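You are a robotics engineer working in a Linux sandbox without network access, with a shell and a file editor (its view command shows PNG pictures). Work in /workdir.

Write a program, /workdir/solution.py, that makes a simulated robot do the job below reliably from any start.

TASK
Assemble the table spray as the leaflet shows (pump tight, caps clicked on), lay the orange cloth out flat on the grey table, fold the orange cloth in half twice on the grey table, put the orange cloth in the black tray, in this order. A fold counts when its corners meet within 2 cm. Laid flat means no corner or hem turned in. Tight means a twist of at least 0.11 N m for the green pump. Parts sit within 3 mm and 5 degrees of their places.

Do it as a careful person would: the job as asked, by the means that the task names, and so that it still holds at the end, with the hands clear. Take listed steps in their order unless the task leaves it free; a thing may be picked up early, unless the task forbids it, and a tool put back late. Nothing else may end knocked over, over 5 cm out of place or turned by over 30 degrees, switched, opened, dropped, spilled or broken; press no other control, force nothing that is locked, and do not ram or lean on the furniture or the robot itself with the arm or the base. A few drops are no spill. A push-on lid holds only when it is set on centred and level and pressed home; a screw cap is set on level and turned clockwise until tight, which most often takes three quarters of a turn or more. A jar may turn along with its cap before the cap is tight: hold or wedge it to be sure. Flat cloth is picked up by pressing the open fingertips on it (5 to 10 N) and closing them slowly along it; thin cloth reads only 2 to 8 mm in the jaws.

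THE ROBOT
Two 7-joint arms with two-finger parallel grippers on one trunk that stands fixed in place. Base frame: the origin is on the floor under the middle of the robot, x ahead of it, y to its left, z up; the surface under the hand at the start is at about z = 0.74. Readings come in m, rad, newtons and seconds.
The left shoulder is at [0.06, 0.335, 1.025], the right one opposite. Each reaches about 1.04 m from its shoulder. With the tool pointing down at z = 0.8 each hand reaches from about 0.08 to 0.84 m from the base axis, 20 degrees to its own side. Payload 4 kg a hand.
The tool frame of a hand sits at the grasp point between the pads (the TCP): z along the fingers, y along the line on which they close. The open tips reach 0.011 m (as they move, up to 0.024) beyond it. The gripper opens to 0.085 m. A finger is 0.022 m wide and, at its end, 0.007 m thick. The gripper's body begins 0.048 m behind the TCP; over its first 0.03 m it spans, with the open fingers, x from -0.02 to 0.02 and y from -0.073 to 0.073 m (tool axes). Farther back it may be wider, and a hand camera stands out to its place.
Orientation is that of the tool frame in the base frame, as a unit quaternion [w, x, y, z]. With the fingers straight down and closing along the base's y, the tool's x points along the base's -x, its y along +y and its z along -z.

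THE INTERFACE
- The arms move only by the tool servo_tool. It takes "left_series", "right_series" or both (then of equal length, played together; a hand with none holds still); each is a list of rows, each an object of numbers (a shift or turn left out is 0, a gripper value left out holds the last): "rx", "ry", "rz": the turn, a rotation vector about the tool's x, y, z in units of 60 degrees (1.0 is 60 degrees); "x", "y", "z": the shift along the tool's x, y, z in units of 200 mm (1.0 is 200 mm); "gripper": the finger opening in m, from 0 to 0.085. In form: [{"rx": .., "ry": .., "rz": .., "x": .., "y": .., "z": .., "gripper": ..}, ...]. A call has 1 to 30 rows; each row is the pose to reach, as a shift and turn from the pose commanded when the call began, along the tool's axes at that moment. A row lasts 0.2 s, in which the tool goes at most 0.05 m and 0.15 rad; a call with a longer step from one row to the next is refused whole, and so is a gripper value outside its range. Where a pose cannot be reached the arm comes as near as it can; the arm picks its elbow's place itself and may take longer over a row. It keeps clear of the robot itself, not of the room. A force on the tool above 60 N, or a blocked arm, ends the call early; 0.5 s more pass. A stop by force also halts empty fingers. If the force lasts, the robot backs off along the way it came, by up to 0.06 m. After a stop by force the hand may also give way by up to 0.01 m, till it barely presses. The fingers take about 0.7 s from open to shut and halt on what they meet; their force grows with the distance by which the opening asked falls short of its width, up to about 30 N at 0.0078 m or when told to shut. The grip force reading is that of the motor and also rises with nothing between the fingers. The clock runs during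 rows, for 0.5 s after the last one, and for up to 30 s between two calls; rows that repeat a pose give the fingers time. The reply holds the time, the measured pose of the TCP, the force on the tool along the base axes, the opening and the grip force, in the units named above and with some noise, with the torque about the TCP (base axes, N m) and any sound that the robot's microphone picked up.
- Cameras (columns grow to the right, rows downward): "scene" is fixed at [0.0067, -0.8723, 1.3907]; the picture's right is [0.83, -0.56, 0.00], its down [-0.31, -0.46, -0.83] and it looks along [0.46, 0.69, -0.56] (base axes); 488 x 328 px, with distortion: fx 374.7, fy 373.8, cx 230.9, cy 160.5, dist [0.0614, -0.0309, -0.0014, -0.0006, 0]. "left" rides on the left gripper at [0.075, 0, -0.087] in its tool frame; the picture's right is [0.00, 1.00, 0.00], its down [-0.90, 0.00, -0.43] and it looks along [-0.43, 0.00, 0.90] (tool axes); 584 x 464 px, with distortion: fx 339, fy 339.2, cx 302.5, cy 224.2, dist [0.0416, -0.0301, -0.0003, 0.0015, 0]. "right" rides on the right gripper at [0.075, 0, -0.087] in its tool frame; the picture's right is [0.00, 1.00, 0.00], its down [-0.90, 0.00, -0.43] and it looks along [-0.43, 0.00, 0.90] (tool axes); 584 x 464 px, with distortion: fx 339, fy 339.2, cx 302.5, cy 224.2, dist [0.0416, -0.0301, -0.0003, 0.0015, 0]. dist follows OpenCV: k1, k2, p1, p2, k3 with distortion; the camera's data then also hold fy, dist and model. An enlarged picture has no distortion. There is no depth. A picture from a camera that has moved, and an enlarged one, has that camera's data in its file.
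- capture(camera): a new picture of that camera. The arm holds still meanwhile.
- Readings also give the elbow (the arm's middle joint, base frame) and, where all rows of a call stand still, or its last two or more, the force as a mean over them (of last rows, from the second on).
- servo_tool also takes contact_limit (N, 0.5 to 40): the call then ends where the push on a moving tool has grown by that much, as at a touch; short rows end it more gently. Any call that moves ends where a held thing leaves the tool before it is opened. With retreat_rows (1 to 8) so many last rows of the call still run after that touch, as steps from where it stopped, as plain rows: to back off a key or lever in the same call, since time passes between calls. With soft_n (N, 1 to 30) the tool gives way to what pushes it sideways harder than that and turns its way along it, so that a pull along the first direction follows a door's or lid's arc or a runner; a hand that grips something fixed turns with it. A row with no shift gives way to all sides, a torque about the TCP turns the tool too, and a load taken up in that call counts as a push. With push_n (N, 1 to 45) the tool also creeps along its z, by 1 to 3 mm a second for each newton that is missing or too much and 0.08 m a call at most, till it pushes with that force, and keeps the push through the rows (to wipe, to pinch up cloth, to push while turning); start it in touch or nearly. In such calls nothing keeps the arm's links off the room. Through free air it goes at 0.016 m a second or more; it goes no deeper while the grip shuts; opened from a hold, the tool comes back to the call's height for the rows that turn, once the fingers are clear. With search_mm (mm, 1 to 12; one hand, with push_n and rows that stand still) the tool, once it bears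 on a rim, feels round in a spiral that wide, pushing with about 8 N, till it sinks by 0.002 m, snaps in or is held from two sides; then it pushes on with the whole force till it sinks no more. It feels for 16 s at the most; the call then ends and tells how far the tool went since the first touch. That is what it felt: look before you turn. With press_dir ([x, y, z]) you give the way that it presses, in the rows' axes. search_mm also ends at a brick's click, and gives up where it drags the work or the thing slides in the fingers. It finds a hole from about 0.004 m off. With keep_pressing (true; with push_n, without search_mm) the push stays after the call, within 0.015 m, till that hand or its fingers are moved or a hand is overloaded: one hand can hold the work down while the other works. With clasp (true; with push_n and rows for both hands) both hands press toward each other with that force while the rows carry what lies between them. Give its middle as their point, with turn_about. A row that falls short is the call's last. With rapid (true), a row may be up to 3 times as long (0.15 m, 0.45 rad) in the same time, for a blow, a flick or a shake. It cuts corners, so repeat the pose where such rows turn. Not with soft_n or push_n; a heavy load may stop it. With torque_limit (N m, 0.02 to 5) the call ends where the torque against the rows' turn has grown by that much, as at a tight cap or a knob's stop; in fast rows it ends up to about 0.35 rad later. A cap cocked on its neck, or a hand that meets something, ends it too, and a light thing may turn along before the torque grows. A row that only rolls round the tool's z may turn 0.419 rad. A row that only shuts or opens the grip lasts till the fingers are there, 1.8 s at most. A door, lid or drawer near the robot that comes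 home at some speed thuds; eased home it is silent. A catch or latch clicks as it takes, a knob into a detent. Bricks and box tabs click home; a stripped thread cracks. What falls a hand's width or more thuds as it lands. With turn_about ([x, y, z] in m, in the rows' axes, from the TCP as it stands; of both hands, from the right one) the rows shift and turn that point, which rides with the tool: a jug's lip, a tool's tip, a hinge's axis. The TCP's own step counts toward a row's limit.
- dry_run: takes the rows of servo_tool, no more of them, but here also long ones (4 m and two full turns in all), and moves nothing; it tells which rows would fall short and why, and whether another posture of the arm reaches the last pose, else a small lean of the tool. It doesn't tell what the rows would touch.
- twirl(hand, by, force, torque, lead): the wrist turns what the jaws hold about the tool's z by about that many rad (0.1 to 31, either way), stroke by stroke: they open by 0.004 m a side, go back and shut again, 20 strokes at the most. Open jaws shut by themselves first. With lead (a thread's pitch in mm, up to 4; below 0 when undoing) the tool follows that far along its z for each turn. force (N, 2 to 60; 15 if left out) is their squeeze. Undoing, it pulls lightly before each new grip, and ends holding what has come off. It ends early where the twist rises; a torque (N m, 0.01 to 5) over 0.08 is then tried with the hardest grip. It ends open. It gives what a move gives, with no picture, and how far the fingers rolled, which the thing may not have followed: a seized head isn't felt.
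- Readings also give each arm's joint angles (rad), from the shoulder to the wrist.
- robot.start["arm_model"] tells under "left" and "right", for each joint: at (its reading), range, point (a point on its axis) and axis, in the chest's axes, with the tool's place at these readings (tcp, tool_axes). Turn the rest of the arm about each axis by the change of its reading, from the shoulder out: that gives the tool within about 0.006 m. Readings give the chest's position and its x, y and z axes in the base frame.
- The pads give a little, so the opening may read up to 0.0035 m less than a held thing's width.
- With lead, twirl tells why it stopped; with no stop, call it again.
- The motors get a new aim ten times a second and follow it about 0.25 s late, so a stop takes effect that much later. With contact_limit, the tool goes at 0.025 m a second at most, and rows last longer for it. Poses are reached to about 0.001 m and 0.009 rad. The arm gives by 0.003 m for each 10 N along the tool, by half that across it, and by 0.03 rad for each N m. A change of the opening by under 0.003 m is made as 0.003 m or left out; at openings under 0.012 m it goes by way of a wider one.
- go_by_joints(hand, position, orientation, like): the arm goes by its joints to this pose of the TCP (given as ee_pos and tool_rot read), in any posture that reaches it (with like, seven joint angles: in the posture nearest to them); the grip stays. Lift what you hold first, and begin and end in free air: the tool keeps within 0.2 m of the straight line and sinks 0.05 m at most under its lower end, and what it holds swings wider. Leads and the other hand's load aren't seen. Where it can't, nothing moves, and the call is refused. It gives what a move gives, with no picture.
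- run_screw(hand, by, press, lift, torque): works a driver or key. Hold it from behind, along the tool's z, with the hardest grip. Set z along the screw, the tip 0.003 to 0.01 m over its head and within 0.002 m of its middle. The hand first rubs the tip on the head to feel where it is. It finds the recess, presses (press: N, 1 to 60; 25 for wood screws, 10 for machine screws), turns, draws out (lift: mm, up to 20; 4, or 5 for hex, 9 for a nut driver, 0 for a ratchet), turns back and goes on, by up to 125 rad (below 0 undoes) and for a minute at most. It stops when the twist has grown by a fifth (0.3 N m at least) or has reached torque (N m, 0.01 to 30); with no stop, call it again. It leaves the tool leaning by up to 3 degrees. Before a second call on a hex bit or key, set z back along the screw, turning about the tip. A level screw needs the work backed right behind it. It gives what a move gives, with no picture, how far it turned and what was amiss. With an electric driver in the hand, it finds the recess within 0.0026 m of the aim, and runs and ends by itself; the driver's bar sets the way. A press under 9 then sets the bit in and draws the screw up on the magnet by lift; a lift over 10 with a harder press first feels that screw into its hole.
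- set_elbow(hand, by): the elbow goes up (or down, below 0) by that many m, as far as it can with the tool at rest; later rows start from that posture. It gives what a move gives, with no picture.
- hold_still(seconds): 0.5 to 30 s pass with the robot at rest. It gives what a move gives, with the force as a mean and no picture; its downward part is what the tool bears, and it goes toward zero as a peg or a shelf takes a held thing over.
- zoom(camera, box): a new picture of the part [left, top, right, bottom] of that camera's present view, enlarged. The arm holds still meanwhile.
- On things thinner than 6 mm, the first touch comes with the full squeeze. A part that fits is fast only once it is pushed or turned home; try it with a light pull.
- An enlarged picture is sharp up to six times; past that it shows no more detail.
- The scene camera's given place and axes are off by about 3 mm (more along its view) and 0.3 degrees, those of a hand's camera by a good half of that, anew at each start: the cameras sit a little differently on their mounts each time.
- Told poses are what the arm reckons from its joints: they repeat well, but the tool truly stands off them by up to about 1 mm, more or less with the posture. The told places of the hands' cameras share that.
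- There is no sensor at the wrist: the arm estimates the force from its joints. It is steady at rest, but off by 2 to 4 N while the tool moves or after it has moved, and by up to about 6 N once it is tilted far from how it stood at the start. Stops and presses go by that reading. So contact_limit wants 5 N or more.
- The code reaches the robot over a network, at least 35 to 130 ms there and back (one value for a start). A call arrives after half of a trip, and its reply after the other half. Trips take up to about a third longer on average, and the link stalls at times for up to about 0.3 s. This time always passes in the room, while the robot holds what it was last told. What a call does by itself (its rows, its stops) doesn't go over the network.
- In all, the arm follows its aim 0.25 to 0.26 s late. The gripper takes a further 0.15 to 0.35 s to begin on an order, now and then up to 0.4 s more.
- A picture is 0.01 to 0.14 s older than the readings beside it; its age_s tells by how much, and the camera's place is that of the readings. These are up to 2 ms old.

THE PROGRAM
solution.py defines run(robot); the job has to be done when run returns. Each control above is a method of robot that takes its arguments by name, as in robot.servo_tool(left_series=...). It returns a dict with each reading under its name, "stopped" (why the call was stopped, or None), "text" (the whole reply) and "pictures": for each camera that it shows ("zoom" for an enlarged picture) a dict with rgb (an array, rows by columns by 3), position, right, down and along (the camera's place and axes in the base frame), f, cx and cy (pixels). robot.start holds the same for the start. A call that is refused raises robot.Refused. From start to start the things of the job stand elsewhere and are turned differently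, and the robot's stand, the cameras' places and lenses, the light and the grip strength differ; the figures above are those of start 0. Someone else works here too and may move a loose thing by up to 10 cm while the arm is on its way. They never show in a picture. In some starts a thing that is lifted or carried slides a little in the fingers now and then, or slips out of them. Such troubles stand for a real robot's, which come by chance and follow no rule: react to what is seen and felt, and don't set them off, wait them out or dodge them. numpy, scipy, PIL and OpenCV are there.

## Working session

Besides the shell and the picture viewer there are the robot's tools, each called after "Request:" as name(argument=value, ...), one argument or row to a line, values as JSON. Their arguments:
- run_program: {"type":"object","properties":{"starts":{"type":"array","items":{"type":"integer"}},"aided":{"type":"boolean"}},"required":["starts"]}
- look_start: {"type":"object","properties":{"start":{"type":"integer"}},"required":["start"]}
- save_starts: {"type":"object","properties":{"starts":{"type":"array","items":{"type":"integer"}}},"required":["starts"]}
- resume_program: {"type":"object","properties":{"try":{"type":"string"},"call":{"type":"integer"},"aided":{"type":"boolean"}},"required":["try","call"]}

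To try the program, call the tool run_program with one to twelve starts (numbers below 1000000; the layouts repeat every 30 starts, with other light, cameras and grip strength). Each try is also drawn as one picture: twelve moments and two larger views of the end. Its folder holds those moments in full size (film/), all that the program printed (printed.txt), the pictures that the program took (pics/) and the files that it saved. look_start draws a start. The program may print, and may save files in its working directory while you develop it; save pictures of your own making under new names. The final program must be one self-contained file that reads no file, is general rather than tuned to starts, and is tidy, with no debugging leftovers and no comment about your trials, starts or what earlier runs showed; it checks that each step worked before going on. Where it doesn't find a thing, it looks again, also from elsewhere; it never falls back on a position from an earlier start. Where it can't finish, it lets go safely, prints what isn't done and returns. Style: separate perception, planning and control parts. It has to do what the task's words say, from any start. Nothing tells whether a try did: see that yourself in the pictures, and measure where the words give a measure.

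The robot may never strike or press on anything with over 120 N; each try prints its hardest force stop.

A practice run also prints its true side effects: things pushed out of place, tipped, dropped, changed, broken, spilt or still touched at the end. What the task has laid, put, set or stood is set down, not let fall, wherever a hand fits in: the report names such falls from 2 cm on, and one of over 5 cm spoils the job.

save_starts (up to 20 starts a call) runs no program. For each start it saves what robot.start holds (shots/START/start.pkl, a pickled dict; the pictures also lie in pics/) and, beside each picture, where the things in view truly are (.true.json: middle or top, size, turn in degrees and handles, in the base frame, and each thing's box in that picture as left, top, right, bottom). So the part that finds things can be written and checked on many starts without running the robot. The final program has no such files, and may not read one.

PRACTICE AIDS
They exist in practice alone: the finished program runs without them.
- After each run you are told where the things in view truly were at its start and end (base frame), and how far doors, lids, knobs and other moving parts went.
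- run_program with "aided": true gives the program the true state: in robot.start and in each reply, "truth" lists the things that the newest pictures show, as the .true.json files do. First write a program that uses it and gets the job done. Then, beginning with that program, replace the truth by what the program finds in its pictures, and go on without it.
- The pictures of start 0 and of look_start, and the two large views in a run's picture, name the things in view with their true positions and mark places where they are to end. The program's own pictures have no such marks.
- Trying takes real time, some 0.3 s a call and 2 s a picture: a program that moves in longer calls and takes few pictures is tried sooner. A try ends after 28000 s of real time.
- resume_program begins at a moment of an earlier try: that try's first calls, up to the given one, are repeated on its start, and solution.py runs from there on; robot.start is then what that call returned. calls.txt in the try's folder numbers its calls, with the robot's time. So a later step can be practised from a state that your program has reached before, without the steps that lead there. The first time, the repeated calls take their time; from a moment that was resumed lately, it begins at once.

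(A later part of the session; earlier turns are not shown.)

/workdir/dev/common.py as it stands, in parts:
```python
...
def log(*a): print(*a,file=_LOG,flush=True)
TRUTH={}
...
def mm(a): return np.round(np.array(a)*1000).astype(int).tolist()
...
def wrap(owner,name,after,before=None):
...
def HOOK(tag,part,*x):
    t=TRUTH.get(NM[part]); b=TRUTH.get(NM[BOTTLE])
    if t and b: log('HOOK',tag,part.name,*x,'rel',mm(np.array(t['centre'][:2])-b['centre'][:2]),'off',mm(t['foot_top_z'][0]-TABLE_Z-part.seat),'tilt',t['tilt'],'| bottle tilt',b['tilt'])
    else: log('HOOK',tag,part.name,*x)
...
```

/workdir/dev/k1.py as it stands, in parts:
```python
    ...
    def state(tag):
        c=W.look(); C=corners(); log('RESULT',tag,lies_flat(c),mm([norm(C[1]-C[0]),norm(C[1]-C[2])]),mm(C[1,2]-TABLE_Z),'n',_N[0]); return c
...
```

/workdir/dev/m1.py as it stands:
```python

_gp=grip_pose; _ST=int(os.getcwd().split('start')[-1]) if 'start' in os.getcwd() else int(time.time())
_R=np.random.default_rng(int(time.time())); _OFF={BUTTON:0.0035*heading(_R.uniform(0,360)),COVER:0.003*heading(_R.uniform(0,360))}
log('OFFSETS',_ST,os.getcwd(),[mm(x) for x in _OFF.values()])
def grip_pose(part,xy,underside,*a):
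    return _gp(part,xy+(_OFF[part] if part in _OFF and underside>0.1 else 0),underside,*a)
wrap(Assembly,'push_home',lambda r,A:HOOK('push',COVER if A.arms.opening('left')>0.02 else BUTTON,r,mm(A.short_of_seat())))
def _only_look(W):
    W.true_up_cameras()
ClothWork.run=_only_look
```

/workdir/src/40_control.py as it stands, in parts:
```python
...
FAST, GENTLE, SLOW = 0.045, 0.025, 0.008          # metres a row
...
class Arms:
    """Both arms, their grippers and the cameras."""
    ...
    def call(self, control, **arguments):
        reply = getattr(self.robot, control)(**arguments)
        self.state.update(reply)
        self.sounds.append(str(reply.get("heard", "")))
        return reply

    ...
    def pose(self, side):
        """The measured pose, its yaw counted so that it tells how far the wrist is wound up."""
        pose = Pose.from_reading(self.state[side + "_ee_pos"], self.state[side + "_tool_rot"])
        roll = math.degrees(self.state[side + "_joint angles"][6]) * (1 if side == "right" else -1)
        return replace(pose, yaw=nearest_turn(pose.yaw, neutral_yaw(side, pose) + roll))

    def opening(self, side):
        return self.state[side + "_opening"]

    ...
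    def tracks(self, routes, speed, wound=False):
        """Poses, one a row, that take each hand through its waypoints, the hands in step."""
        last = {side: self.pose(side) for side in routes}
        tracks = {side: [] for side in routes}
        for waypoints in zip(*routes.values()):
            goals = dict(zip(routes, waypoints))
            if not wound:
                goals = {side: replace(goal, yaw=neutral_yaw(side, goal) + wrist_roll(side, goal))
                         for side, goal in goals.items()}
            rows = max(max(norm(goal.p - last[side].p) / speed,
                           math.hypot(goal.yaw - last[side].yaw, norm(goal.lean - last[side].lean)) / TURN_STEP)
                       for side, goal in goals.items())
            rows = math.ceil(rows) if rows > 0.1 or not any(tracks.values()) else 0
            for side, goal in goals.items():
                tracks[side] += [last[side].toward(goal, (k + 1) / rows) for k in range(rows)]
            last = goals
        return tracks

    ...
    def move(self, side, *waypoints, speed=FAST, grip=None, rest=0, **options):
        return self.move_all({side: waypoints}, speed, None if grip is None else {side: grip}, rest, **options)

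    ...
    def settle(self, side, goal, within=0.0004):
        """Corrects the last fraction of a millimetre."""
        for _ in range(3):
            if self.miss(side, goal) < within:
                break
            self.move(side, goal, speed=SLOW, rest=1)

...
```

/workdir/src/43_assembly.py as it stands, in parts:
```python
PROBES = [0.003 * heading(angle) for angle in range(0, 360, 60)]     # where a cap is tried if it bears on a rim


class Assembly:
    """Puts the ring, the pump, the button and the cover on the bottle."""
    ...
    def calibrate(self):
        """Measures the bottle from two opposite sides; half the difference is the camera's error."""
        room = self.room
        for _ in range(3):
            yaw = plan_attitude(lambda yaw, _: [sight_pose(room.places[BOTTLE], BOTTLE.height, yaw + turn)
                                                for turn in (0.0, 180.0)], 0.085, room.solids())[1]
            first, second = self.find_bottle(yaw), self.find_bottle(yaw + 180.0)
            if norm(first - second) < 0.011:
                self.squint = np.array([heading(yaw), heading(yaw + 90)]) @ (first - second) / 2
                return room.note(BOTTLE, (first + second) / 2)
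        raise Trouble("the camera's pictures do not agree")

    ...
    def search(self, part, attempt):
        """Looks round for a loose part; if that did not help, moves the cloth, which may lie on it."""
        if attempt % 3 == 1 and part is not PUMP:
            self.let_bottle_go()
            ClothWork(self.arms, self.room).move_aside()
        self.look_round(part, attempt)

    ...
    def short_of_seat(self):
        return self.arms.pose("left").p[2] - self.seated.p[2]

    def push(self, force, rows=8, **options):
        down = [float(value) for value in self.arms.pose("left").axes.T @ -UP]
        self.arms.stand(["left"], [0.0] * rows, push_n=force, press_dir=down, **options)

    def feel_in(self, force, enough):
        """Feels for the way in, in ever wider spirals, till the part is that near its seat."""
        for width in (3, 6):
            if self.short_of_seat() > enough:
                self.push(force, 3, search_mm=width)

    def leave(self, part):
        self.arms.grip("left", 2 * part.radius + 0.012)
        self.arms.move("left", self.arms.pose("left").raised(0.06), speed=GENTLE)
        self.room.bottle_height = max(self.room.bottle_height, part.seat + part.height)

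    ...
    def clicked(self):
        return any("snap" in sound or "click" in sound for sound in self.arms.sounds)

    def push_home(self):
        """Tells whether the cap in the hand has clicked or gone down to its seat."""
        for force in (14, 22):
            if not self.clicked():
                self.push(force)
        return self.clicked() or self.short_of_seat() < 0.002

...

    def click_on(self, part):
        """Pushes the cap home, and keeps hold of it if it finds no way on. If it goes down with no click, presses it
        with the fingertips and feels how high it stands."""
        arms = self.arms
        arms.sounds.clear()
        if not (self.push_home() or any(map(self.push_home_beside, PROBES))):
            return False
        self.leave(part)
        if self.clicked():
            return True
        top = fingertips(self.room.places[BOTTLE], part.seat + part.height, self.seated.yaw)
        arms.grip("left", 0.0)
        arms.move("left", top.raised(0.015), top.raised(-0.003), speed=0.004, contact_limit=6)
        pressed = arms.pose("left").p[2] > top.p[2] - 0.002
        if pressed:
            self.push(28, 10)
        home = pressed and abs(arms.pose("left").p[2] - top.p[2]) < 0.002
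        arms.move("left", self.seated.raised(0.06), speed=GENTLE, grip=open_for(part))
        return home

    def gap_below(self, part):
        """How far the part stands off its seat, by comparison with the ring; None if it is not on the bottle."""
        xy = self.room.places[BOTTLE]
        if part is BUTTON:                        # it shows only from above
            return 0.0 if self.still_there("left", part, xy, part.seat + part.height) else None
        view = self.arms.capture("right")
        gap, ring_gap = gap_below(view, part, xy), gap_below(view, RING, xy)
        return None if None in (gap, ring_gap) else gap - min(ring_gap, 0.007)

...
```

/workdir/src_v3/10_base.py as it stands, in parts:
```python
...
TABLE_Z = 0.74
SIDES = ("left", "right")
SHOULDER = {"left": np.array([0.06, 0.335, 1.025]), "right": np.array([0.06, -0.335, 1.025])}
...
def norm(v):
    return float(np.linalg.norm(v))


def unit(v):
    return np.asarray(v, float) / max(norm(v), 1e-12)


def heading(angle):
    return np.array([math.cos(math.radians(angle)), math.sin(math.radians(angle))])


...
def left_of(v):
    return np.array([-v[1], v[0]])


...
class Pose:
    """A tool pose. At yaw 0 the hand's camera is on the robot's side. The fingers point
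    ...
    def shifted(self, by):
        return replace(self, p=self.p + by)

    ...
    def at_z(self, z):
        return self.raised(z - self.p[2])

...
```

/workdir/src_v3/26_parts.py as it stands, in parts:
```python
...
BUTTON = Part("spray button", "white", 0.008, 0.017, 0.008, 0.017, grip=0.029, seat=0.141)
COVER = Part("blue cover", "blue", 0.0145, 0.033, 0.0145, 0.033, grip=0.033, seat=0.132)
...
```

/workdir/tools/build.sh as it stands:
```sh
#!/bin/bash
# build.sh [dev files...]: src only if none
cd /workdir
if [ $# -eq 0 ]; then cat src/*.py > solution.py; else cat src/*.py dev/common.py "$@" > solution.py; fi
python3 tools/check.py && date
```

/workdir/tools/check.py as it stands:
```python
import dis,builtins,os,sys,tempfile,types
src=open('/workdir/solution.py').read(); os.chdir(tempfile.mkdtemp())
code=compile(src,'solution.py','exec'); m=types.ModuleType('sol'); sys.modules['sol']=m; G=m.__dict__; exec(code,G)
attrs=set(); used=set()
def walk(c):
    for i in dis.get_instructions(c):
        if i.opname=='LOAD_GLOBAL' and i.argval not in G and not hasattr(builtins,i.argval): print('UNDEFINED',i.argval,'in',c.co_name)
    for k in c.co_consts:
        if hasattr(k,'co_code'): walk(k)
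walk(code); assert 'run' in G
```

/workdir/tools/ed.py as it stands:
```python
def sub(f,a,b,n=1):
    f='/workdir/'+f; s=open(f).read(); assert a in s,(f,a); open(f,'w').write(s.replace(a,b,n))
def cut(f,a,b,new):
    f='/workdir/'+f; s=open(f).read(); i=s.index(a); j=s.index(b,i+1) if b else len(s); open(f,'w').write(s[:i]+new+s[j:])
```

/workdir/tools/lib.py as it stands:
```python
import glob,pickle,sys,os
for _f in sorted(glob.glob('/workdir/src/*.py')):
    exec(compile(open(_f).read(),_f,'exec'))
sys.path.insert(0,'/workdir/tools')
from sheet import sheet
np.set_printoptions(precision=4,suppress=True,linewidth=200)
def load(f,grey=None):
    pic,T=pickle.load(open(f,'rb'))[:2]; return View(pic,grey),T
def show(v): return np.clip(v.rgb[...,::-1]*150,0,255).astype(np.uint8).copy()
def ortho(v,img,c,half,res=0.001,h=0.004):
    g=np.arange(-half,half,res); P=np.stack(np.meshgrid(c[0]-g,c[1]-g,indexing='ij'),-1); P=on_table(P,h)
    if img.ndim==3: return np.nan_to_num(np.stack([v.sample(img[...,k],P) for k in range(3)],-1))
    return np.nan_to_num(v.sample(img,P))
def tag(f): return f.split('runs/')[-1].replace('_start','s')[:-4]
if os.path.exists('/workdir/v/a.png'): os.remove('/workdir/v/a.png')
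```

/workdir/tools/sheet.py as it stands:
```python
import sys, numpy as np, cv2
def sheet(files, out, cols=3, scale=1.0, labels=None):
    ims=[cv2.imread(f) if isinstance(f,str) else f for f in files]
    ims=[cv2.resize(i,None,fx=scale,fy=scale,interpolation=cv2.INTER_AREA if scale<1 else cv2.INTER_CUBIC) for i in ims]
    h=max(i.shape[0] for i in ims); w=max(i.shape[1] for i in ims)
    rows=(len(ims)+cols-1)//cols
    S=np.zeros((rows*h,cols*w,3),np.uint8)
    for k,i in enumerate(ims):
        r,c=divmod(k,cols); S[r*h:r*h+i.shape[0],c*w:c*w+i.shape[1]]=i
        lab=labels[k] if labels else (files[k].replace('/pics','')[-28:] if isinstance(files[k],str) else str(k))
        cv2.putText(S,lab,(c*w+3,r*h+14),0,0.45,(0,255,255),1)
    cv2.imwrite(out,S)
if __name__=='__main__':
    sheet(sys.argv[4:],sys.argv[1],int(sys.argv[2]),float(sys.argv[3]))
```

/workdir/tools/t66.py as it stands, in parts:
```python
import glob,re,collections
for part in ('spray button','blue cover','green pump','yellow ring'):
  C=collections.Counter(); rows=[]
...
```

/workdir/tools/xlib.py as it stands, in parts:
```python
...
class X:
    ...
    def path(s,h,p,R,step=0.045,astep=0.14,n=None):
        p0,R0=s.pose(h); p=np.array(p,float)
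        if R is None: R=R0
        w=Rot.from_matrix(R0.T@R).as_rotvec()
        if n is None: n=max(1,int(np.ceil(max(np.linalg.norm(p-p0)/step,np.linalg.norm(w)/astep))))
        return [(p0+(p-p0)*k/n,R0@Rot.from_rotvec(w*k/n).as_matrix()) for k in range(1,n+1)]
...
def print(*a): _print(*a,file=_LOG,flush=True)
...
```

```bash
cd /workdir; cat > tools/t73.py <<'E'
exec(open('/workdir/tools/lib.py').read())
import re
E=[]
for f in sorted(glob.glob('runs/0[5-6]*/log.txt')):
    L=open(f).read().splitlines(); d=os.path.dirname(f)
    for i,l in enumerate(L):
        if l.startswith('HOOK bears spray button True'):
            rel=np.array(eval(re.search(r'rel (\[.*?\])',l).group(1)),float)
            P=lambda s:np.array(eval(re.search(r' L (\[.*?\])',s).group(1)))*1000
            n=int(re.search(r'\[(\d+)\]',L[i-1]).group(1)); yaw=float(re.search(r' y(-?\d+)',L[i-1]).group(1))
            z=[g for g in glob.glob(d+'/*_zoom.pkl') if int(os.path.basename(g).split('_')[0])<n]; z=max(z,key=lambda g:int(os.path.basename(g).split('_')[0]))
            T=pickle.load(open(z,'rb'))[1]; b=np.array(T['green pump']['centre'][:2])*1000
            t=P(L[i-1])[:2]; t0=P(L[i-2])[:2]; t1=P(L[i+1])[:2]
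            A=np.array([heading(yaw),heading(yaw+90)]); r=unit(b/1000-SHOULDER['left'][:2]); Rr=np.array([r,left_of(r)])
            E.append([*(A@(rel+b-t)),*(A@(t0-b)),*(Rr@(t0-b)),*(Rr@(t-t0)),*(Rr@(t1-t)),*(Rr@rel),yaw])
            if norm(rel)>1.9: print(d,np.round(E[-1],1))
E=np.array(E); print(len(E)); print('inhand(tool) aim(tool) aim(radial) descent(radial) push(radial) rel(radial)'); print(E.mean(0).round(2)); print(E.std(0).round(2))
E
python3 tools/t73.py; n=$(grep -n 'HOOK bears blue cover' runs/072_start943/log.txt | head -1| cut -d: -f1); sed -n "$((n-1)),$((n+12))p" runs/072_start943/log.txt | sed "s/J\[[^]]*\]//; s/'press_dir': \[[^]]*\]//" | cut -c1-200; grep -h "'heard'" runs/072*/log.txt | grep -o "'push_n': [0-9]*\|'heard.*" | tr '\n' ' '
```

```text
runs/054_start120 [ -0.2   0.   -0.8   1.9   0.9  -1.8   0.7  -0.7   1.2  -0.4   1.9  -2.6 165. ]
runs/054_start127 [ -1.4   1.    1.3   0.   -1.3   0.1   1.3  -0.8  -0.2   1.    1.3  -1.8 165. ]
runs/066_start151 [ -1.9  -1.2  -0.6  -0.4   0.6   0.4   0.5   0.4   0.4   0.1   2.9   2.2 180. ]
runs/066_start169 [ -1.4   0.2   0.2  -1.4  -0.4   1.3   0.6  -0.1  -0.7  -1.    1.6   1.2 150. ]
35
inhand(tool) aim(tool) aim(radial) descent(radial) push(radial) rel(radial)
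[ -0.26   0.04   0.15   0.1   -0.17  -0.09   0.26   0.01   0.5   -0.15   0.34  -0.11 166.71]
[ 1.05  0.71  0.96  0.94  0.97  0.93  0.55  0.68  0.39  0.39  0.78  0.88 13.31]
  [115] 251.6 servo {'contact_limit': 6} L [0.4259, 0.2573, 0.9131] y165 l[0. 0.]  F[0.3, 0.5, 2.6] o0.0288 g28 r 9 (left hand): TOUCH 
HOOK bears blue cover True rel [2, -2] off 8 tilt 0 | bottle tilt 0
  [116] 253.9 servo {'push_n': 14, } L [0.427, 0.257, 0.9119] y165 l[0. 0.]  F[0.0, -0.1, 12.5] o0.0288 g28  
  [117] 256.1 servo {'push_n': 22, } L [0.4274, 0.2576, 0.9034] y165 l[ 1. -0.]  F[-3.5, 2.6, 20.1] o0.0288 g28  
HOOK push blue cover True -2 rel [3, -1] off -2 tilt 7 | bottle tilt 1
  [118] 258.6 servo  L [0.4261, 0.2583, 0.9051] y165 l[ 1. -0.]  F[-0.3, 0.7, -0.4] o0.0407 g0  
  [119] 260.0 servo  L [0.4268, 0.2571, 0.9556] y165 l[ 0. -0.]  F[0.7, 1.1, 0.0] o0.0407 g0  
  [120] 261.4 servo  L [0.4268, 0.2573, 0.9547] y165 l[ 0. -0.]  F[0.8, 0.3, 0.8] o0.0 g18  
  [121] 263.6 servo {'contact_limit': 6} L [0.424, 0.259, 0.9293] y165 l[0. 0.]  F[0.1, 1.8, 4.5] o0.0 g18  
  [122] 266.2 servo {'push_n': 28, } L [0.4251, 0.2585, 0.9277] y165 l[0. 0.]  F[-4.0, 3.5, 28.1] o0.0 g18  {'heard': 'snap'}
  [123] 267.2 servo  L [0.425, 0.2585, 0.9531] y165 l[-0. -0.]  F[-0.6, -0.1, 1.0] o0.0497 g0  
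HOOK gap blue cover -0.0005999999999999998 rel [0, 0] off 0 tilt 0 | bottle tilt 0
  [125] 269.5 servo  L [0.4256, 0.257, 0.9036] y165 l[-0.  0.]  F[-2.0, 2.4, 1.7] o0.0497 g0  
  [126] 271.4 servo  L [0.4258, 0.2578, 0.9041] y165 l[-0.  0.]  F[-1.8, 3.5, 3.0] o0.0288 g28  
'push_n': 14 'heard': 'snap'} 'push_n': 22 'heard': 'snap'} 'heard': 'thud'} 'heard': 'thud'} 'push_n': 22 'heard': 'snap'} 'push_n': 28 'heard': 'snap'} 'heard': 'thud'} 'heard': 'thud'} 
```

```bash
cd /workdir; for s in 957 983 912; do n=$(grep -n 'HOOK bears spray button' runs/072_start$s/log.txt | head -1| cut -d: -f1); sed -n "$((n-2)),$((n-1))p" runs/072_start$s/log.txt | sed "s/J\[[^]]*\]//" | cut -c1-120; done
cat > dev/m2.py <<'E'
def colour_cast(p): return np.ones(3)
def run(robot):
    st=dict(robot.start); st.setdefault('pictures',{}); st['pictures']={**dict.fromkeys(SIDES),**st['pictures']}; robot.start=st
    arms=Arms(robot); A=Assembly(arms,None)
    def rel():
        arms.call('capture',camera='left'); t,b=TRUTH['spray button'],TRUTH['green pump']
        return np.array(t['centre'][:2])-b['centre'][:2], t['foot_top_z'][0]-TABLE_Z-BUTTON.seat, t['tilt']
    try:
        hover=arms.pose('left'); hover=Pose(hover.p,hover.yaw); r,off,tilt=rel(); centre=hover.shifted(np.r_[-r,0])
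        for size,ang,method in TRIALS:
            aim=centre.shifted(np.r_[size*1e-3*heading(ang),0]); A.seated=aim.at_z(TABLE_Z+BUTTON.seat+BUTTON.grip)
            arms.move('left',arms.pose('left').at_z(hover.p[2]),speed=0.004); arms.move('left',aim,speed=SLOW); arms.settle('left',aim,0.0003)
            arms.move('left',A.seated,speed=0.004,contact_limit=6); r0=rel(); arms.sounds.clear(); t0=arms.state['time_s']
            method(A); r1=rel()
            log('RESULT',size,ang,method.__name__,'from',mm(r0[0]),mm(r0[1]),r0[2],'to',mm(r1[0]),mm(r1[1]),r1[2],'click',A.clicked(),'short',mm(A.short_of_seat()),'%.0f s'%(arms.state['time_s']-t0))
            arms.move('left',arms.pose('left').at_z(hover.p[2]+0.01),speed=0.003); r2=rel()
            log('RESULT   pulled',mm(r2[0]),mm(r2[1]-(arms.pose('left').p[2]-A.seated.p[2])),r2[2],arms.opening('left'))
            if arms.opening('left')<0.01 or r2[2]>4 or abs(r2[1]-(arms.pose('left').p[2]-A.seated.p[2]))>0.003: break
            centre=replace(hover,p=np.r_[arms.pose('left').p[:2]-r2[0],hover.p[2]])
    except Exception: log('FAILED',traceback.format_exc())
def s4(A): A.push(16,3,search_mm=4)
def s5(A): A.push(16,3,search_mm=5)
def p9(A): A.push(9,6)
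TRIALS=[(3.5,0,s4),(0,0,s4),(3.5,90,s4),(0,0,p9),(3.5,180,s4),(2,0,s4),(3.5,270,s4),(4.5,45,s5),(4.5,315,s5),(1,0,s5)]
E
tools/build.sh dev/m2.py
```

```text
  [105] 253.9 servo  L [0.3904, 0.1172, 0.9249] y150 l[ 0. -0.]  F[2.1, -0.2, 0.0] o0.0156 g21  
  [106] 255.3 servo {'contact_limit': 6} L [0.3907, 0.1168, 0.9172] y150 l[ 0. -0.]  F[1.6, 1.5, 1.6] o0.0156 g22 r 4 (l
  [118] 295.2 servo  L [0.4761, 0.2277, 0.9243] y165 l[-0.  0.]  F[-0.3, 0.5, 1.3] o0.0161 g42  
  [119] 296.7 servo {'contact_limit': 6} L [0.4766, 0.2273, 0.9172] y165 l[0. 0.]  F[-0.4, 0.1, 3.1] o0.0161 g42 r 4 (le
  [94] 216.4 servo  L [0.4798, 0.348, 0.9245] y180 l[0. 0.]  F[0.1, 1.1, 2.1] o0.0155 g33  
  [95] 217.9 servo {'contact_limit': 6} L [0.4798, 0.347, 0.9173] y180 l[0. 0.]  F[0.7, 3.4, 2.2] o0.0155 g34 r 4 (left 
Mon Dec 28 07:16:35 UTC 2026
```

Request:
resume_program(
  try="072_start912",
  call=94,
  aided=true,
)

```text
start 912: the program ran to its end; ended at 216 s after 1 calls; force stops 0; side effects: mister bottle is still touched; mister button is still touched; picture: runs/073_start912/film.png
truly, at the start (base frame, m): white mister bottle middle [0.477, 0.346, 0.803], turned 151.0 degrees; yellow neck ring middle [0.474, 0.426, 0.744], turned -2.0 degrees; green pump middle [0.713, 0.402, 0.809], turned -74.0 degrees; spray button middle [0.553, 0.462, 0.748], turned -132.0 degrees; blue cover middle [0.556, 0.256, 0.756], turned -129.0 degrees; orange cloth middle [0.525, 0.131, 0.755], its own corners [[0.615, 0.16, 0.756], [0.598, 0.072, 0.743], [0.581, 0.101, 0.753], [0.37, 0.145, 0.764]], 36% lying open; grey table top [0.68, 0.09, 0.74], turned -90.0 degrees; cloth tray top [0.542, -0.263, 0.744], turned -85.0 degrees; pump stand middle [0.713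, 0.402, 0.786], turned -74.0 degrees
truly, at the end (base frame, m): white mister bottle middle [0.476, 0.347, 0.804], turned 152.0 degrees; yellow neck ring middle [0.477, 0.348, 0.848], turned 44.0 degrees; green pump middle [0.477, 0.348, 0.829], turned -104.0 degrees; spray button middle [0.48, 0.348, 0.904], turned -147.0 degrees; blue cover middle [0.556, 0.256, 0.756], turned -129.0 degrees; orange cloth middle [0.525, 0.131, 0.755], its own corners [[0.615, 0.16, 0.756], [0.598, 0.072, 0.743], [0.581, 0.101, 0.753], [0.37, 0.145, 0.764]], 36% lying open; grey table top [0.68, 0.09, 0.74], turned -90.0 degrees; cloth tray top [0.542, -0.263, 0.744], turned -85.0 degrees; pump stand middle [0.713, 0.402, 0.786], turned -74.0 degrees
```

```bash
cd /workdir; d=$(ls -d runs/* | tail -1); echo $d; grep -E 'RESULT|FAILED|Error|search_mm' $d/log.txt | sed "s/J\[[^]]*\]//; s/'press_dir': \[[^]]*\]//" | cut -c1-330
```

```text
runs/073_start912
FAILED Traceback (most recent call last):
UnboundLocalError: cannot access local variable 'reply' where it is not associated with a value
```

```bash
cd /workdir; python3 - <<'E'
exec(open('tools/ed.py').read())
sub('src/40_control.py','rows = math.ceil(rows) if rows > 0.1 or not any(tracks.values()) else 0','rows = math.ceil(rows) if rows > 0.1 else 0 if any(tracks.values()) else 1')
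E
tools/build.sh dev/m2.py
```

```text
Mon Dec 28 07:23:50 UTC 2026
```

Request:
resume_program(
  try="072_start912",
  call=94,
  aided=true,
)

```text
start 912: the program ran to its end; ended at 379 s after 111 calls; force stops 0; side effects: mister bottle is still touched; mister button is still touched; picture: runs/074_start912/film.png
truly, at the start (base frame, m): white mister bottle middle [0.477, 0.346, 0.803], turned 151.0 degrees; yellow neck ring middle [0.474, 0.426, 0.744], turned -2.0 degrees; green pump middle [0.713, 0.402, 0.809], turned -74.0 degrees; spray button middle [0.553, 0.462, 0.748], turned -132.0 degrees; blue cover middle [0.556, 0.256, 0.756], turned -129.0 degrees; orange cloth middle [0.525, 0.131, 0.755], its own corners [[0.615, 0.16, 0.756], [0.598, 0.072, 0.743], [0.581, 0.101, 0.753], [0.37, 0.145, 0.764]], 36% lying open; grey table top [0.68, 0.09, 0.74], turned -90.0 degrees; cloth tray top [0.542, -0.263, 0.744], turned -85.0 degrees; pump stand middle [0.713, 0.402, 0.786], turned -74.0 degrees
truly, at the end (base frame, m): white mister bottle middle [0.476, 0.351, 0.804], turned 154.0 degrees; yellow neck ring middle [0.476, 0.351, 0.848], turned 45.0 degrees; green pump middle [0.476, 0.351, 0.83], turned -102.0 degrees; spray button middle [0.477, 0.351, 0.914], turned -148.0 degrees; blue cover middle [0.556, 0.256, 0.756], turned -129.0 degrees; orange cloth middle [0.525, 0.131, 0.755], its own corners [[0.615, 0.16, 0.756], [0.598, 0.072, 0.743], [0.581, 0.101, 0.753], [0.37, 0.145, 0.764]], 36% lying open; grey table top [0.68, 0.09, 0.74], turned -90.0 degrees; cloth tray top [0.542, -0.263, 0.744], turned -85.0 degrees; pump stand middle [0.713, 0.402, 0.786], turned -74.0 degrees
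```

```bash
cd /workdir; d=$(ls -d runs/* | tail -1); echo $d; grep -E 'RESULT|FAILED|Error|search_mm' $d/log.txt | sed "s/J\[[^]]*\]//; s/'press_dir': \[[^]]*\]//; s/; the commanded pose is now the measured one//" | cut -c1-300
```

```text
runs/074_start912
  [9] 229.6 servo {'push_n': 16, , 'search_mm': 4} L [0.4766, 0.3486, 0.91] y180 l[ 0. -0.]  F[2.0, 1.6, 3.1] o0.0155 g34 r 3 (left hand): it sank and bears again, or is held from two sides {'the left tool went since the first touch': [-0.0034, 0.0005, -0.007], 'heard': 'snap'}
RESULT 3.5 0 s4 from [4, 1] 7 1 to [0, 0] 0 0 click True short 0 7 s
RESULT   pulled [1, 0] 0 1 0.0155
  [20] 246.5 servo {'push_n': 16, , 'search_mm': 4} L [0.4757, 0.3513, 0.9103] y180 l[-0. -1.]  F[1.7, 1.2, 2.1] o0.0155 g34 r 3 (left hand): it sank and bears again, or is held from two sides {'the left tool went since the first touch': [0.0, 0.0025, -0.0008], 'heard': 'snap'}
RESULT 0 0 s4 from [0, 0] 1 0 to [0, 0] 0 0 click True short 0 8 s
RESULT   pulled [0, 2] 0 0 0.0155
  [31] 262.6 servo {'push_n': 16, , 'search_mm': 4} L [0.4748, 0.3498, 0.9101] y180 l[0. 0.]  F[1.0, 1.3, 2.6] o0.0155 g34 r 3 (left hand): it sank and bears again, or is held from two sides {'the left tool went since the first touch': [-0.0017, -0.0038, -0.0071], 'heard': 'snap'}
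RESULT 3.5 90 s4 from [0, 3] 7 1 to [0, -1] 0 1 click True short 0 7 s
RESULT   pulled [1, 0] -1 1 0.0155
RESULT 0 0 p9 from [0, 0] 1 1 to [1, 0] 1 1 click False short 1 2 s
RESULT   pulled [1, 0] 0 0 0.0155
  [53] 288.9 servo {'push_n': 16, , 'search_mm': 4} L [0.4747, 0.3497, 0.9102] y180 l[-0.  0.]  F[1.7, 1.2, 2.0] o0.0155 g34 r 3 (left hand): it sank and bears again, or is held from two sides {'the left tool went since the first touch': [0.0031, -0.0004, -0.0068], 'heard': 'snap'}
RESULT 3.5 180 s4 from [-4, 0] 7 1 to [0, -1] 0 0 click True short 0 6 s
RESULT   pulled [0, 1] 0 1 0.0155
  [64] 307.0 servo {'push_n': 16, , 'search_mm': 4} L [0.4741, 0.3497, 0.9101] y180 l[ 1. -0.]  F[0.1, 1.3, 1.8] o0.0155 g34 r 3 (left hand): it sank and bears again, or is held from two sides {'the left tool went since the first touch': [-0.0037, 0.0001, -0.007], 'heard': 'snap'}
RESULT 2 0 s4 from [2, 1] 7 1 to [-1, 0] 0 1 click True short 0 8 s
RESULT   pulled [0, 0] 0 1 0.0155
  [75] 325.0 servo {'push_n': 16, , 'search_mm': 4} L [0.4743, 0.3505, 0.9102] y180 l[-0. -0.]  F[0.0, 1.2, 1.5] o0.0155 g34 r 3 (left hand): it sank and bears again, or is held from two sides {'the left tool went since the first touch': [-0.0007, 0.0041, -0.0069], 'heard': 'snap'}
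RESULT 3.5 270 s4 from [1, -4] 7 1 to [0, 0] 0 0 click True short 0 8 s
RESULT   pulled [0, 0] -1 1 0.0155
  [86] 343.6 servo {'push_n': 16, , 'search_mm': 5} L [0.4835, 0.3557, 0.9097] y180 l[ 0. -0.]  F[1.4, 3.3, 2.5] o0.0155 g34 r 3 (left hand): it sank and bears again, or is held from two sides {'the left tool went since the first touch': [0.0049, 0.0019, -0.0077]}
RESULT 4.5 45 s5 from [4, 4] 7 1 to [9, 5] -1 1 click False short 0 9 s
RESULT   pulled [9, 6] 0 1 0.0155
  [97] 361.0 servo {'push_n': 16, , 'search_mm': 5} L [0.4749, 0.3508, 0.9102] y180 l[-0. -0.]  F[0.8, 1.4, 2.5] o0.0155 g34 r 3 (left hand): it sank and bears again, or is held from two sides {'the left tool went since the first touch': [-0.003, 0.0036, -0.0069], 'heard': 'snap'}
RESULT 4.5 315 s5 from [4, -3] 7 1 to [0, 0] 0 0 click True short 0 9 s
RESULT   pulled [1, 0] -1 0 0.0155
  [108] 376.3 servo {'push_n': 16, , 'search_mm': 5} L [0.4768, 0.3513, 0.9105] y180 l[-1. -0.]  F[-0.1, 0.0, 1.1] o0.0155 g34 r 3 (left hand): it sank and bears again, or is held from two sides {'the left tool went since the first touch': [0.0014, 0.0003, -0.0008], 'heard': 'snap'}
RESULT 1 0 s5 from [1, 0] 1 1 to [1, 0] 0 0 click True short 0 6 s
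RESULT   pulled [1, 0] -1 0 0.0155
```

```bash
cd /workdir; python3 - <<'E'
exec(open('tools/ed.py').read())
sub('src/43_assembly.py','''PROBES = [0.003 * heading(angle) for angle in range(0, 360, 60)]     # where a cap is tried if it bears on a rim


''','')
cut('src/43_assembly.py','    def push_home(self):','    def gap_below(self, part):','''    def click_on(self, part):
        """Pushes the cap home, and keeps hold of it unless it clicks. A hard push on its rim would tip it over."""
        self.arms.sounds.clear()
        self.feel_in(16, 0.003)
        for force in (14, 24):
            if not self.clicked() and self.short_of_seat() < 0.003:
                self.push(force)
        if self.clicked():
            self.leave(part)
        return self.clicked()

''')
sub('src/43_assembly.py','for width in (3, 6):','for width in (4, 6):')
s=open('dev/m2.py').read().replace("'spray button'","'blue cover'").replace('BUTTON','COVER')
s=s[:s.index('def s4')]+'''def real(A): A.click_on(COVER)
Assembly.leave=lambda A,p:None
TRIALS=[(0,0,real),(3.5,0,real),(1.5,90,real),(3.5,90,real),(3.5,180,real),(2,0,real),(3.5,270,real),(4.5,45,real),(0,0,real)]
'''
open('dev/m3.py','w').write(s)
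s=open('dev/m1.py').read(); s=s[:s.index("wrap(Assembly,'push_home'")]+s[s.index('def _only_look'):]; open('dev/m1.py','w').write(s)
E
grep -h 'HOOK bears blue cover True' runs/06*/log.txt | cut -d' ' -f6-10 | sort | uniq -c; n=$(grep -n 'HOOK bears blue cover' runs/072_start943/log.txt | head -1| cut -d: -f1); sed -n "$((n-2)),$((n-1))p" runs/072_start943/log.txt | cut -c1-80; tools/build.sh dev/m3.py
```

```text
      1 rel [-1, 0] off 1
      3 rel [0, -1] off 1
      9 rel [0, 0] off 1
      1 rel [0, 0] off 2
      1 rel [0, 1] off 7
      1 rel [1, -1] off 7
      3 rel [1, 0] off 1
      2 rel [1, 0] off 7
      1 rel [2, 1] off 8
  [114] 249.2 servo  L [0.4263, 0.257, 0.9392] y165 l[0. 0.] J[-0.2, 0.3, -0.5, 
  [115] 251.6 servo {'contact_limit': 6} L [0.4259, 0.2573, 0.9131] y165 l[0. 0.
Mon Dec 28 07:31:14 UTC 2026
```

Request:
resume_program(
  try="072_start943",
  call=114,
  aided=true,
)

```text
start 943: the program ran to its end; ended at 395 s after 97 calls; force stops 0; side effects: mister bottle is still touched; mister cover is still touched; picture: runs/075_start943/film.png
truly, at the start (base frame, m): white mister bottle middle [0.424, 0.259, 0.803], turned -6.0 degrees; yellow neck ring middle [0.473, 0.333, 0.744], turned 42.0 degrees; green pump middle [0.35, 0.341, 0.809], turned -121.0 degrees; spray button middle [0.631, 0.387, 0.748], turned 74.0 degrees; blue cover middle [0.535, 0.168, 0.756], turned -140.0 degrees; orange cloth middle [0.406, 0.005, 0.755], its own corners [[0.512, 0.032, 0.752], [0.445, -0.045, 0.741], [0.461, -0.091, 0.747], [0.26, 0.072, 0.745]], 39% lying open; grey table top [0.53, 0.04, 0.74], turned -90.0 degrees; cloth tray top [0.334, -0.278, 0.744], turned -98.0 degrees; pump stand middle [0.35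, 0.341, 0.786], turned -121.0 degrees; black tray middle [0.334, -0.278, 0.755], turned -98.0 degrees; leaflet middle [0.708, 0.115, 0.873], turned -86.0 degrees
truly, at the end (base frame, m): white mister bottle middle [0.424, 0.26, 0.804], turned -6.0 degrees; yellow neck ring middle [0.423, 0.26, 0.848], turned 27.0 degrees; green pump middle [0.424, 0.26, 0.83], turned -135.0 degrees; spray button middle [0.424, 0.259, 0.89], turned 164.0 degrees; blue cover middle [0.424, 0.259, 0.926], turned -142.0 degrees; orange cloth middle [0.406, 0.005, 0.755], its own corners [[0.512, 0.032, 0.752], [0.445, -0.045, 0.741], [0.461, -0.091, 0.747], [0.26, 0.072, 0.745]], 39% lying open; cloth tray top [0.334, -0.278, 0.744], turned -98.0 degrees; pump stand middle [0.35, 0.341, 0.786], turned -121.0 degrees; leaflet middle [0.708, 0.115, 0.873], turned -86.0 degrees
```

```bash
cd /workdir; d=$(ls -d runs/* | tail -1); echo $d; grep -E 'RESULT|FAILED|Error|push_n' $d/log.txt | sed "s/J\[[^]]*\]//; s/'press_dir': \[[^]]*\]//; s/; the commanded pose is now the measured one//; s/the left tool went since the first touch//" | cut -c1-240
```

```text
runs/075_start943
  [9] 258.7 servo {'push_n': 14, } L [0.4242, 0.2591, 0.9043] y165 l[0. 0.]  F[0.0, -1.3, 13.0] o0.0288 g28  {'heard': 'snap'}
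RESULT 0 0 real from [0, 0] 1 0 to [0, 0] -1 0 click True short -1 2 s
RESULT   pulled [0, 0] 0 1 0.0288
  [19] 276.2 servo {'push_n': 16, , 'search_mm': 4} L [0.4239, 0.2601, 0.9045] y165 l[ 0. -1.]  F[0.3, 0.2, 1.5] o0.0288 g28 r 3 (left hand): it sank and bears again, or is held from two sides {'': [-0.0033, 0.0014, -0.0085], 'heard': 'snap
RESULT 3.5 0 real from [3, 0] 8 0 to [0, 0] 0 0 click True short -1 8 s
RESULT   pulled [0, 1] 0 0 0.0288
  [30] 290.1 servo {'push_n': 14, } L [0.4241, 0.2593, 0.9043] y165 l[0. 0.]  F[-1.5, -0.1, 13.7] o0.0288 g28  {'heard': 'snap'}
RESULT 1.5 90 real from [0, 1] 1 1 to [0, -1] -1 1 click True short -1 2 s
RESULT   pulled [0, 1] 0 1 0.0288
  [40] 307.6 servo {'push_n': 16, , 'search_mm': 4} L [0.424, 0.2589, 0.9043] y166 l[0. 0.]  F[0.4, 2.7, 0.4] o0.0288 g28 r 3 (left hand): it sank and bears again, or is held from two sides {'': [0.0002, -0.0029, -0.0086], 'heard': 'snap'}
RESULT 3.5 90 real from [0, 3] 8 1 to [0, 0] 0 0 click True short -1 7 s
RESULT   pulled [0, -1] 0 1 0.0288
  [51] 321.9 servo {'push_n': 16, , 'search_mm': 4} L [0.4231, 0.2587, 0.9048] y165 l[0. 0.]  F[1.3, 2.0, 3.0] o0.0288 g28 r 3 (left hand): it sank and bears again, or is held from two sides {'': [0.0017, -0.0001, -0.008], 'heard': 'snap'}
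RESULT 3.5 180 real from [-3, 0] 8 1 to [-1, 0] 0 1 click True short 0 3 s
RESULT   pulled [-1, 0] 0 1 0.0288
  [61] 338.5 servo {'push_n': 16, , 'search_mm': 4} L [0.4244, 0.2599, 0.9046] y166 l[ 0. -0.]  F[0.2, 0.7, 3.1] o0.0288 g28 r 3 (left hand): it sank and bears again, or is held from two sides {'': [-0.0016, 0.0007, -0.0082], 'heard': 'snap
RESULT 2 0 real from [2, 0] 8 1 to [1, 0] -1 1 click True short 0 6 s
RESULT   pulled [1, 1] 1 0 0.0288
  [72] 358.5 servo {'push_n': 16, , 'search_mm': 4} L [0.4253, 0.2592, 0.9047] y165 l[ 0. -0.]  F[-1.7, 2.3, 2.3] o0.0288 g28 r 3 (left hand): it sank and bears again, or is held from two sides {'': [0.0012, 0.0037, -0.0084], 'heard': 'snap
RESULT 3.5 270 real from [0, -3] 8 0 to [1, 0] -1 1 click True short 0 9 s
RESULT   pulled [1, 0] 0 0 0.0288
  [83] 377.3 servo {'push_n': 16, , 'search_mm': 4} L [0.4243, 0.2597, 0.9045] y165 l[ 1. -0.]  F[1.6, 0.4, 1.5] o0.0288 g27 r 3 (left hand): it sank and bears again, or is held from two sides {'': [-0.0037, -0.0025, -0.0086], 'heard': 'sna
RESULT 4.5 45 real from [3, 3] 8 0 to [0, -1] 0 0 click True short -1 7 s
RESULT   pulled [1, -1] 0 0 0.0288
  [94] 390.9 servo {'push_n': 14, } L [0.4242, 0.2595, 0.9043] y165 l[ 0. -0.]  F[-1.5, 1.1, 13.7] o0.0288 g27  {'heard': 'snap'}
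RESULT 0 0 real from [0, 0] 1 1 to [0, 0] -1 0 click True short -1 2 s
RESULT   pulled [0, -1] -1 1 0.0288
```

```bash
cd /workdir && cat tools/build.sh && tools/build.sh && wc -l solution.py src/* && python -m pyflakes solution.py 2>/dev/null | head; awk 'length > 120' solution.py | wc -l; grep -n -i -E "truth|debug|trial|start [0-9]|open\(|pickle|TODO" solution.py | head -20
```

```text
#!/bin/bash
# build.sh [dev files...]: src only if none
cd /workdir
if [ $# -eq 0 ]; then cat src/*.py > solution.py; else cat src/*.py dev/common.py "$@" > solution.py; fi
python3 tools/check.py && date
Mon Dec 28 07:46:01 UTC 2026
  2181 solution.py
     5 src/00_head.py
   118 src/10_base.py
    45 src/12_solids.py
    80 src/20_view.py
   236 src/22_cloth.py
    93 src/24_room.py
   120 src/26_parts.py
    46 src/28_survey.py
   126 src/30_planning.py
   323 src/32_plan_cloth.py
   125 src/34_plan_spray.py
   194 src/40_control.py
    56 src/41_survey.py
   275 src/42_cloth_work.py
   323 src/43_assembly.py
    16 src/50_job.py
  4362 total
24
```

```bash
cd /workdir && cat src/00_head* src/10_base* src/50_job*
```

```text
"""Assembles the table spray, lays the cloth flat, folds it twice and puts it in the tray.

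The file has four parts: geometry; perception, which turns pictures into places and shapes; planning, which turns
those into poses; and control, which moves the arms and checks each step before it goes on.
"""
import heapq
import itertools
import math
from dataclasses import dataclass, field, replace

import cv2
import numpy as np
from scipy import ndimage
from scipy.optimize import least_squares
from scipy.spatial import KDTree
from scipy.spatial.transform import Rotation

# ======================================================================================
# Geometry (base frame, metres; angles in degrees)
# ======================================================================================

TABLE_Z = 0.74
SIDES = ("left", "right")
SHOULDER = {"left": np.array([0.06, 0.335, 1.025]), "right": np.array([0.06, -0.335, 1.025])}
WRIST_TO_TCP = 0.31
CAMERA_AT = np.array([0.075, 0.0, -0.087])
FINGERS_DOWN = np.diag([-1.0, 1.0, -1.0])
UP = np.array([0.0, 0.0, 1.0])
AHEAD, LEFTWARD = np.eye(2)


class Trouble(Exception):
    """A step did not work and cannot be mended."""


def norm(v):
    return float(np.linalg.norm(v))


def unit(v):
    return np.asarray(v, float) / max(norm(v), 1e-12)


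def heading(angle):
    return np.array([math.cos(math.radians(angle)), math.sin(math.radians(angle))])


def bearing(v):
    return math.degrees(math.atan2(v[1], v[0]))


def left_of(v):
    return np.array([-v[1], v[0]])


def nearest_turn(angle, near):
    """The angle, give or take full turns, that lies closest to near."""
    return near + (angle - near + 180.0) % 360.0 - 180.0


def at(xy, height):
    """The point so high above the table."""
    return np.array([xy[0], xy[1], TABLE_Z + height])


def tip_reach(opening):
    """How far the fingertips stand out beyond the TCP: they swing on links."""
    return math.sqrt(0.05715 ** 2 - (opening / 2 - 0.0052) ** 2) - 0.0322


def lean_matrix(lean):
    return Rotation.from_rotvec(np.radians([lean[1], -lean[0], 0.0])).as_matrix()


@dataclass(frozen=True)
class Pose:
    """A tool pose. At yaw 0 the hand's camera is on the robot's side. The fingers point
    away from straight down by the level vector lean."""
    p: np.ndarray
    yaw: float
    lean: np.ndarray = field(default_factory=lambda: np.zeros(2))

    @classmethod
    def from_reading(cls, position, quaternion):
        w, x, y, z = quaternion
        axes = Rotation.from_quat([x, y, z, w]).as_matrix()
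        lean = unit(axes[:2, 2]) * math.degrees(math.atan2(norm(axes[:2, 2]), -axes[2, 2]))
        return cls(np.array(position, float), bearing(-(lean_matrix(lean).T @ axes)[:, 0]), lean)

    @property
    def axes(self):
        return lean_matrix(self.lean) @ Rotation.from_euler("z", self.yaw, degrees=True).as_matrix() @ FINGERS_DOWN

    @property
    def wrist(self):
        return self.p - WRIST_TO_TCP * self.axes[:, 2]

    def shifted(self, by):
        return replace(self, p=self.p + by)

    def raised(self, by):
        return self.shifted(UP * by)

    def at_z(self, z):
        return self.raised(z - self.p[2])

    def placing(self, local, point):
        """This attitude, moved so that the tool-frame point local lies at point."""
        return replace(self, p=np.asarray(point, float) - self.axes @ local)

    def toward(self, other, share):
        return Pose(self.p + (other.p - self.p) * share, self.yaw + (other.yaw - self.yaw) * share,
                    self.lean + (other.lean - self.lean) * share)


def neutral_yaw(side, pose):
    """The yaw at which the last joint is in the middle of its range."""
    return bearing(pose.wrist - SHOULDER[side]) + 180.0


def wrist_roll(side, pose):
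    return nearest_turn(pose.yaw - neutral_yaw(side, pose), 0.0)

def run(robot):
    arms = Arms(robot)
    undone = ["assembling the spray", "laying the cloth flat, folding it twice and putting it in the tray"]
    try:
        room = survey(arms)
        room.mat = plan_mat(room.edge, room.fixtures())
        assembly = Assembly(arms, room)
        assembly.run()
        undone.pop(0)
        assembly.set_aside(room.mat)
        room.mat = plan_mat(room.edge, room.solids())
        ClothWork(arms, room).run()
        print("The spray is assembled, and the cloth lies in the tray, folded twice.")
    except (Trouble, robot.Refused) as trouble:
        print(f"Stopped: {trouble}. Not done: {'; '.join(undone)}.")
    arms.withdraw()
```

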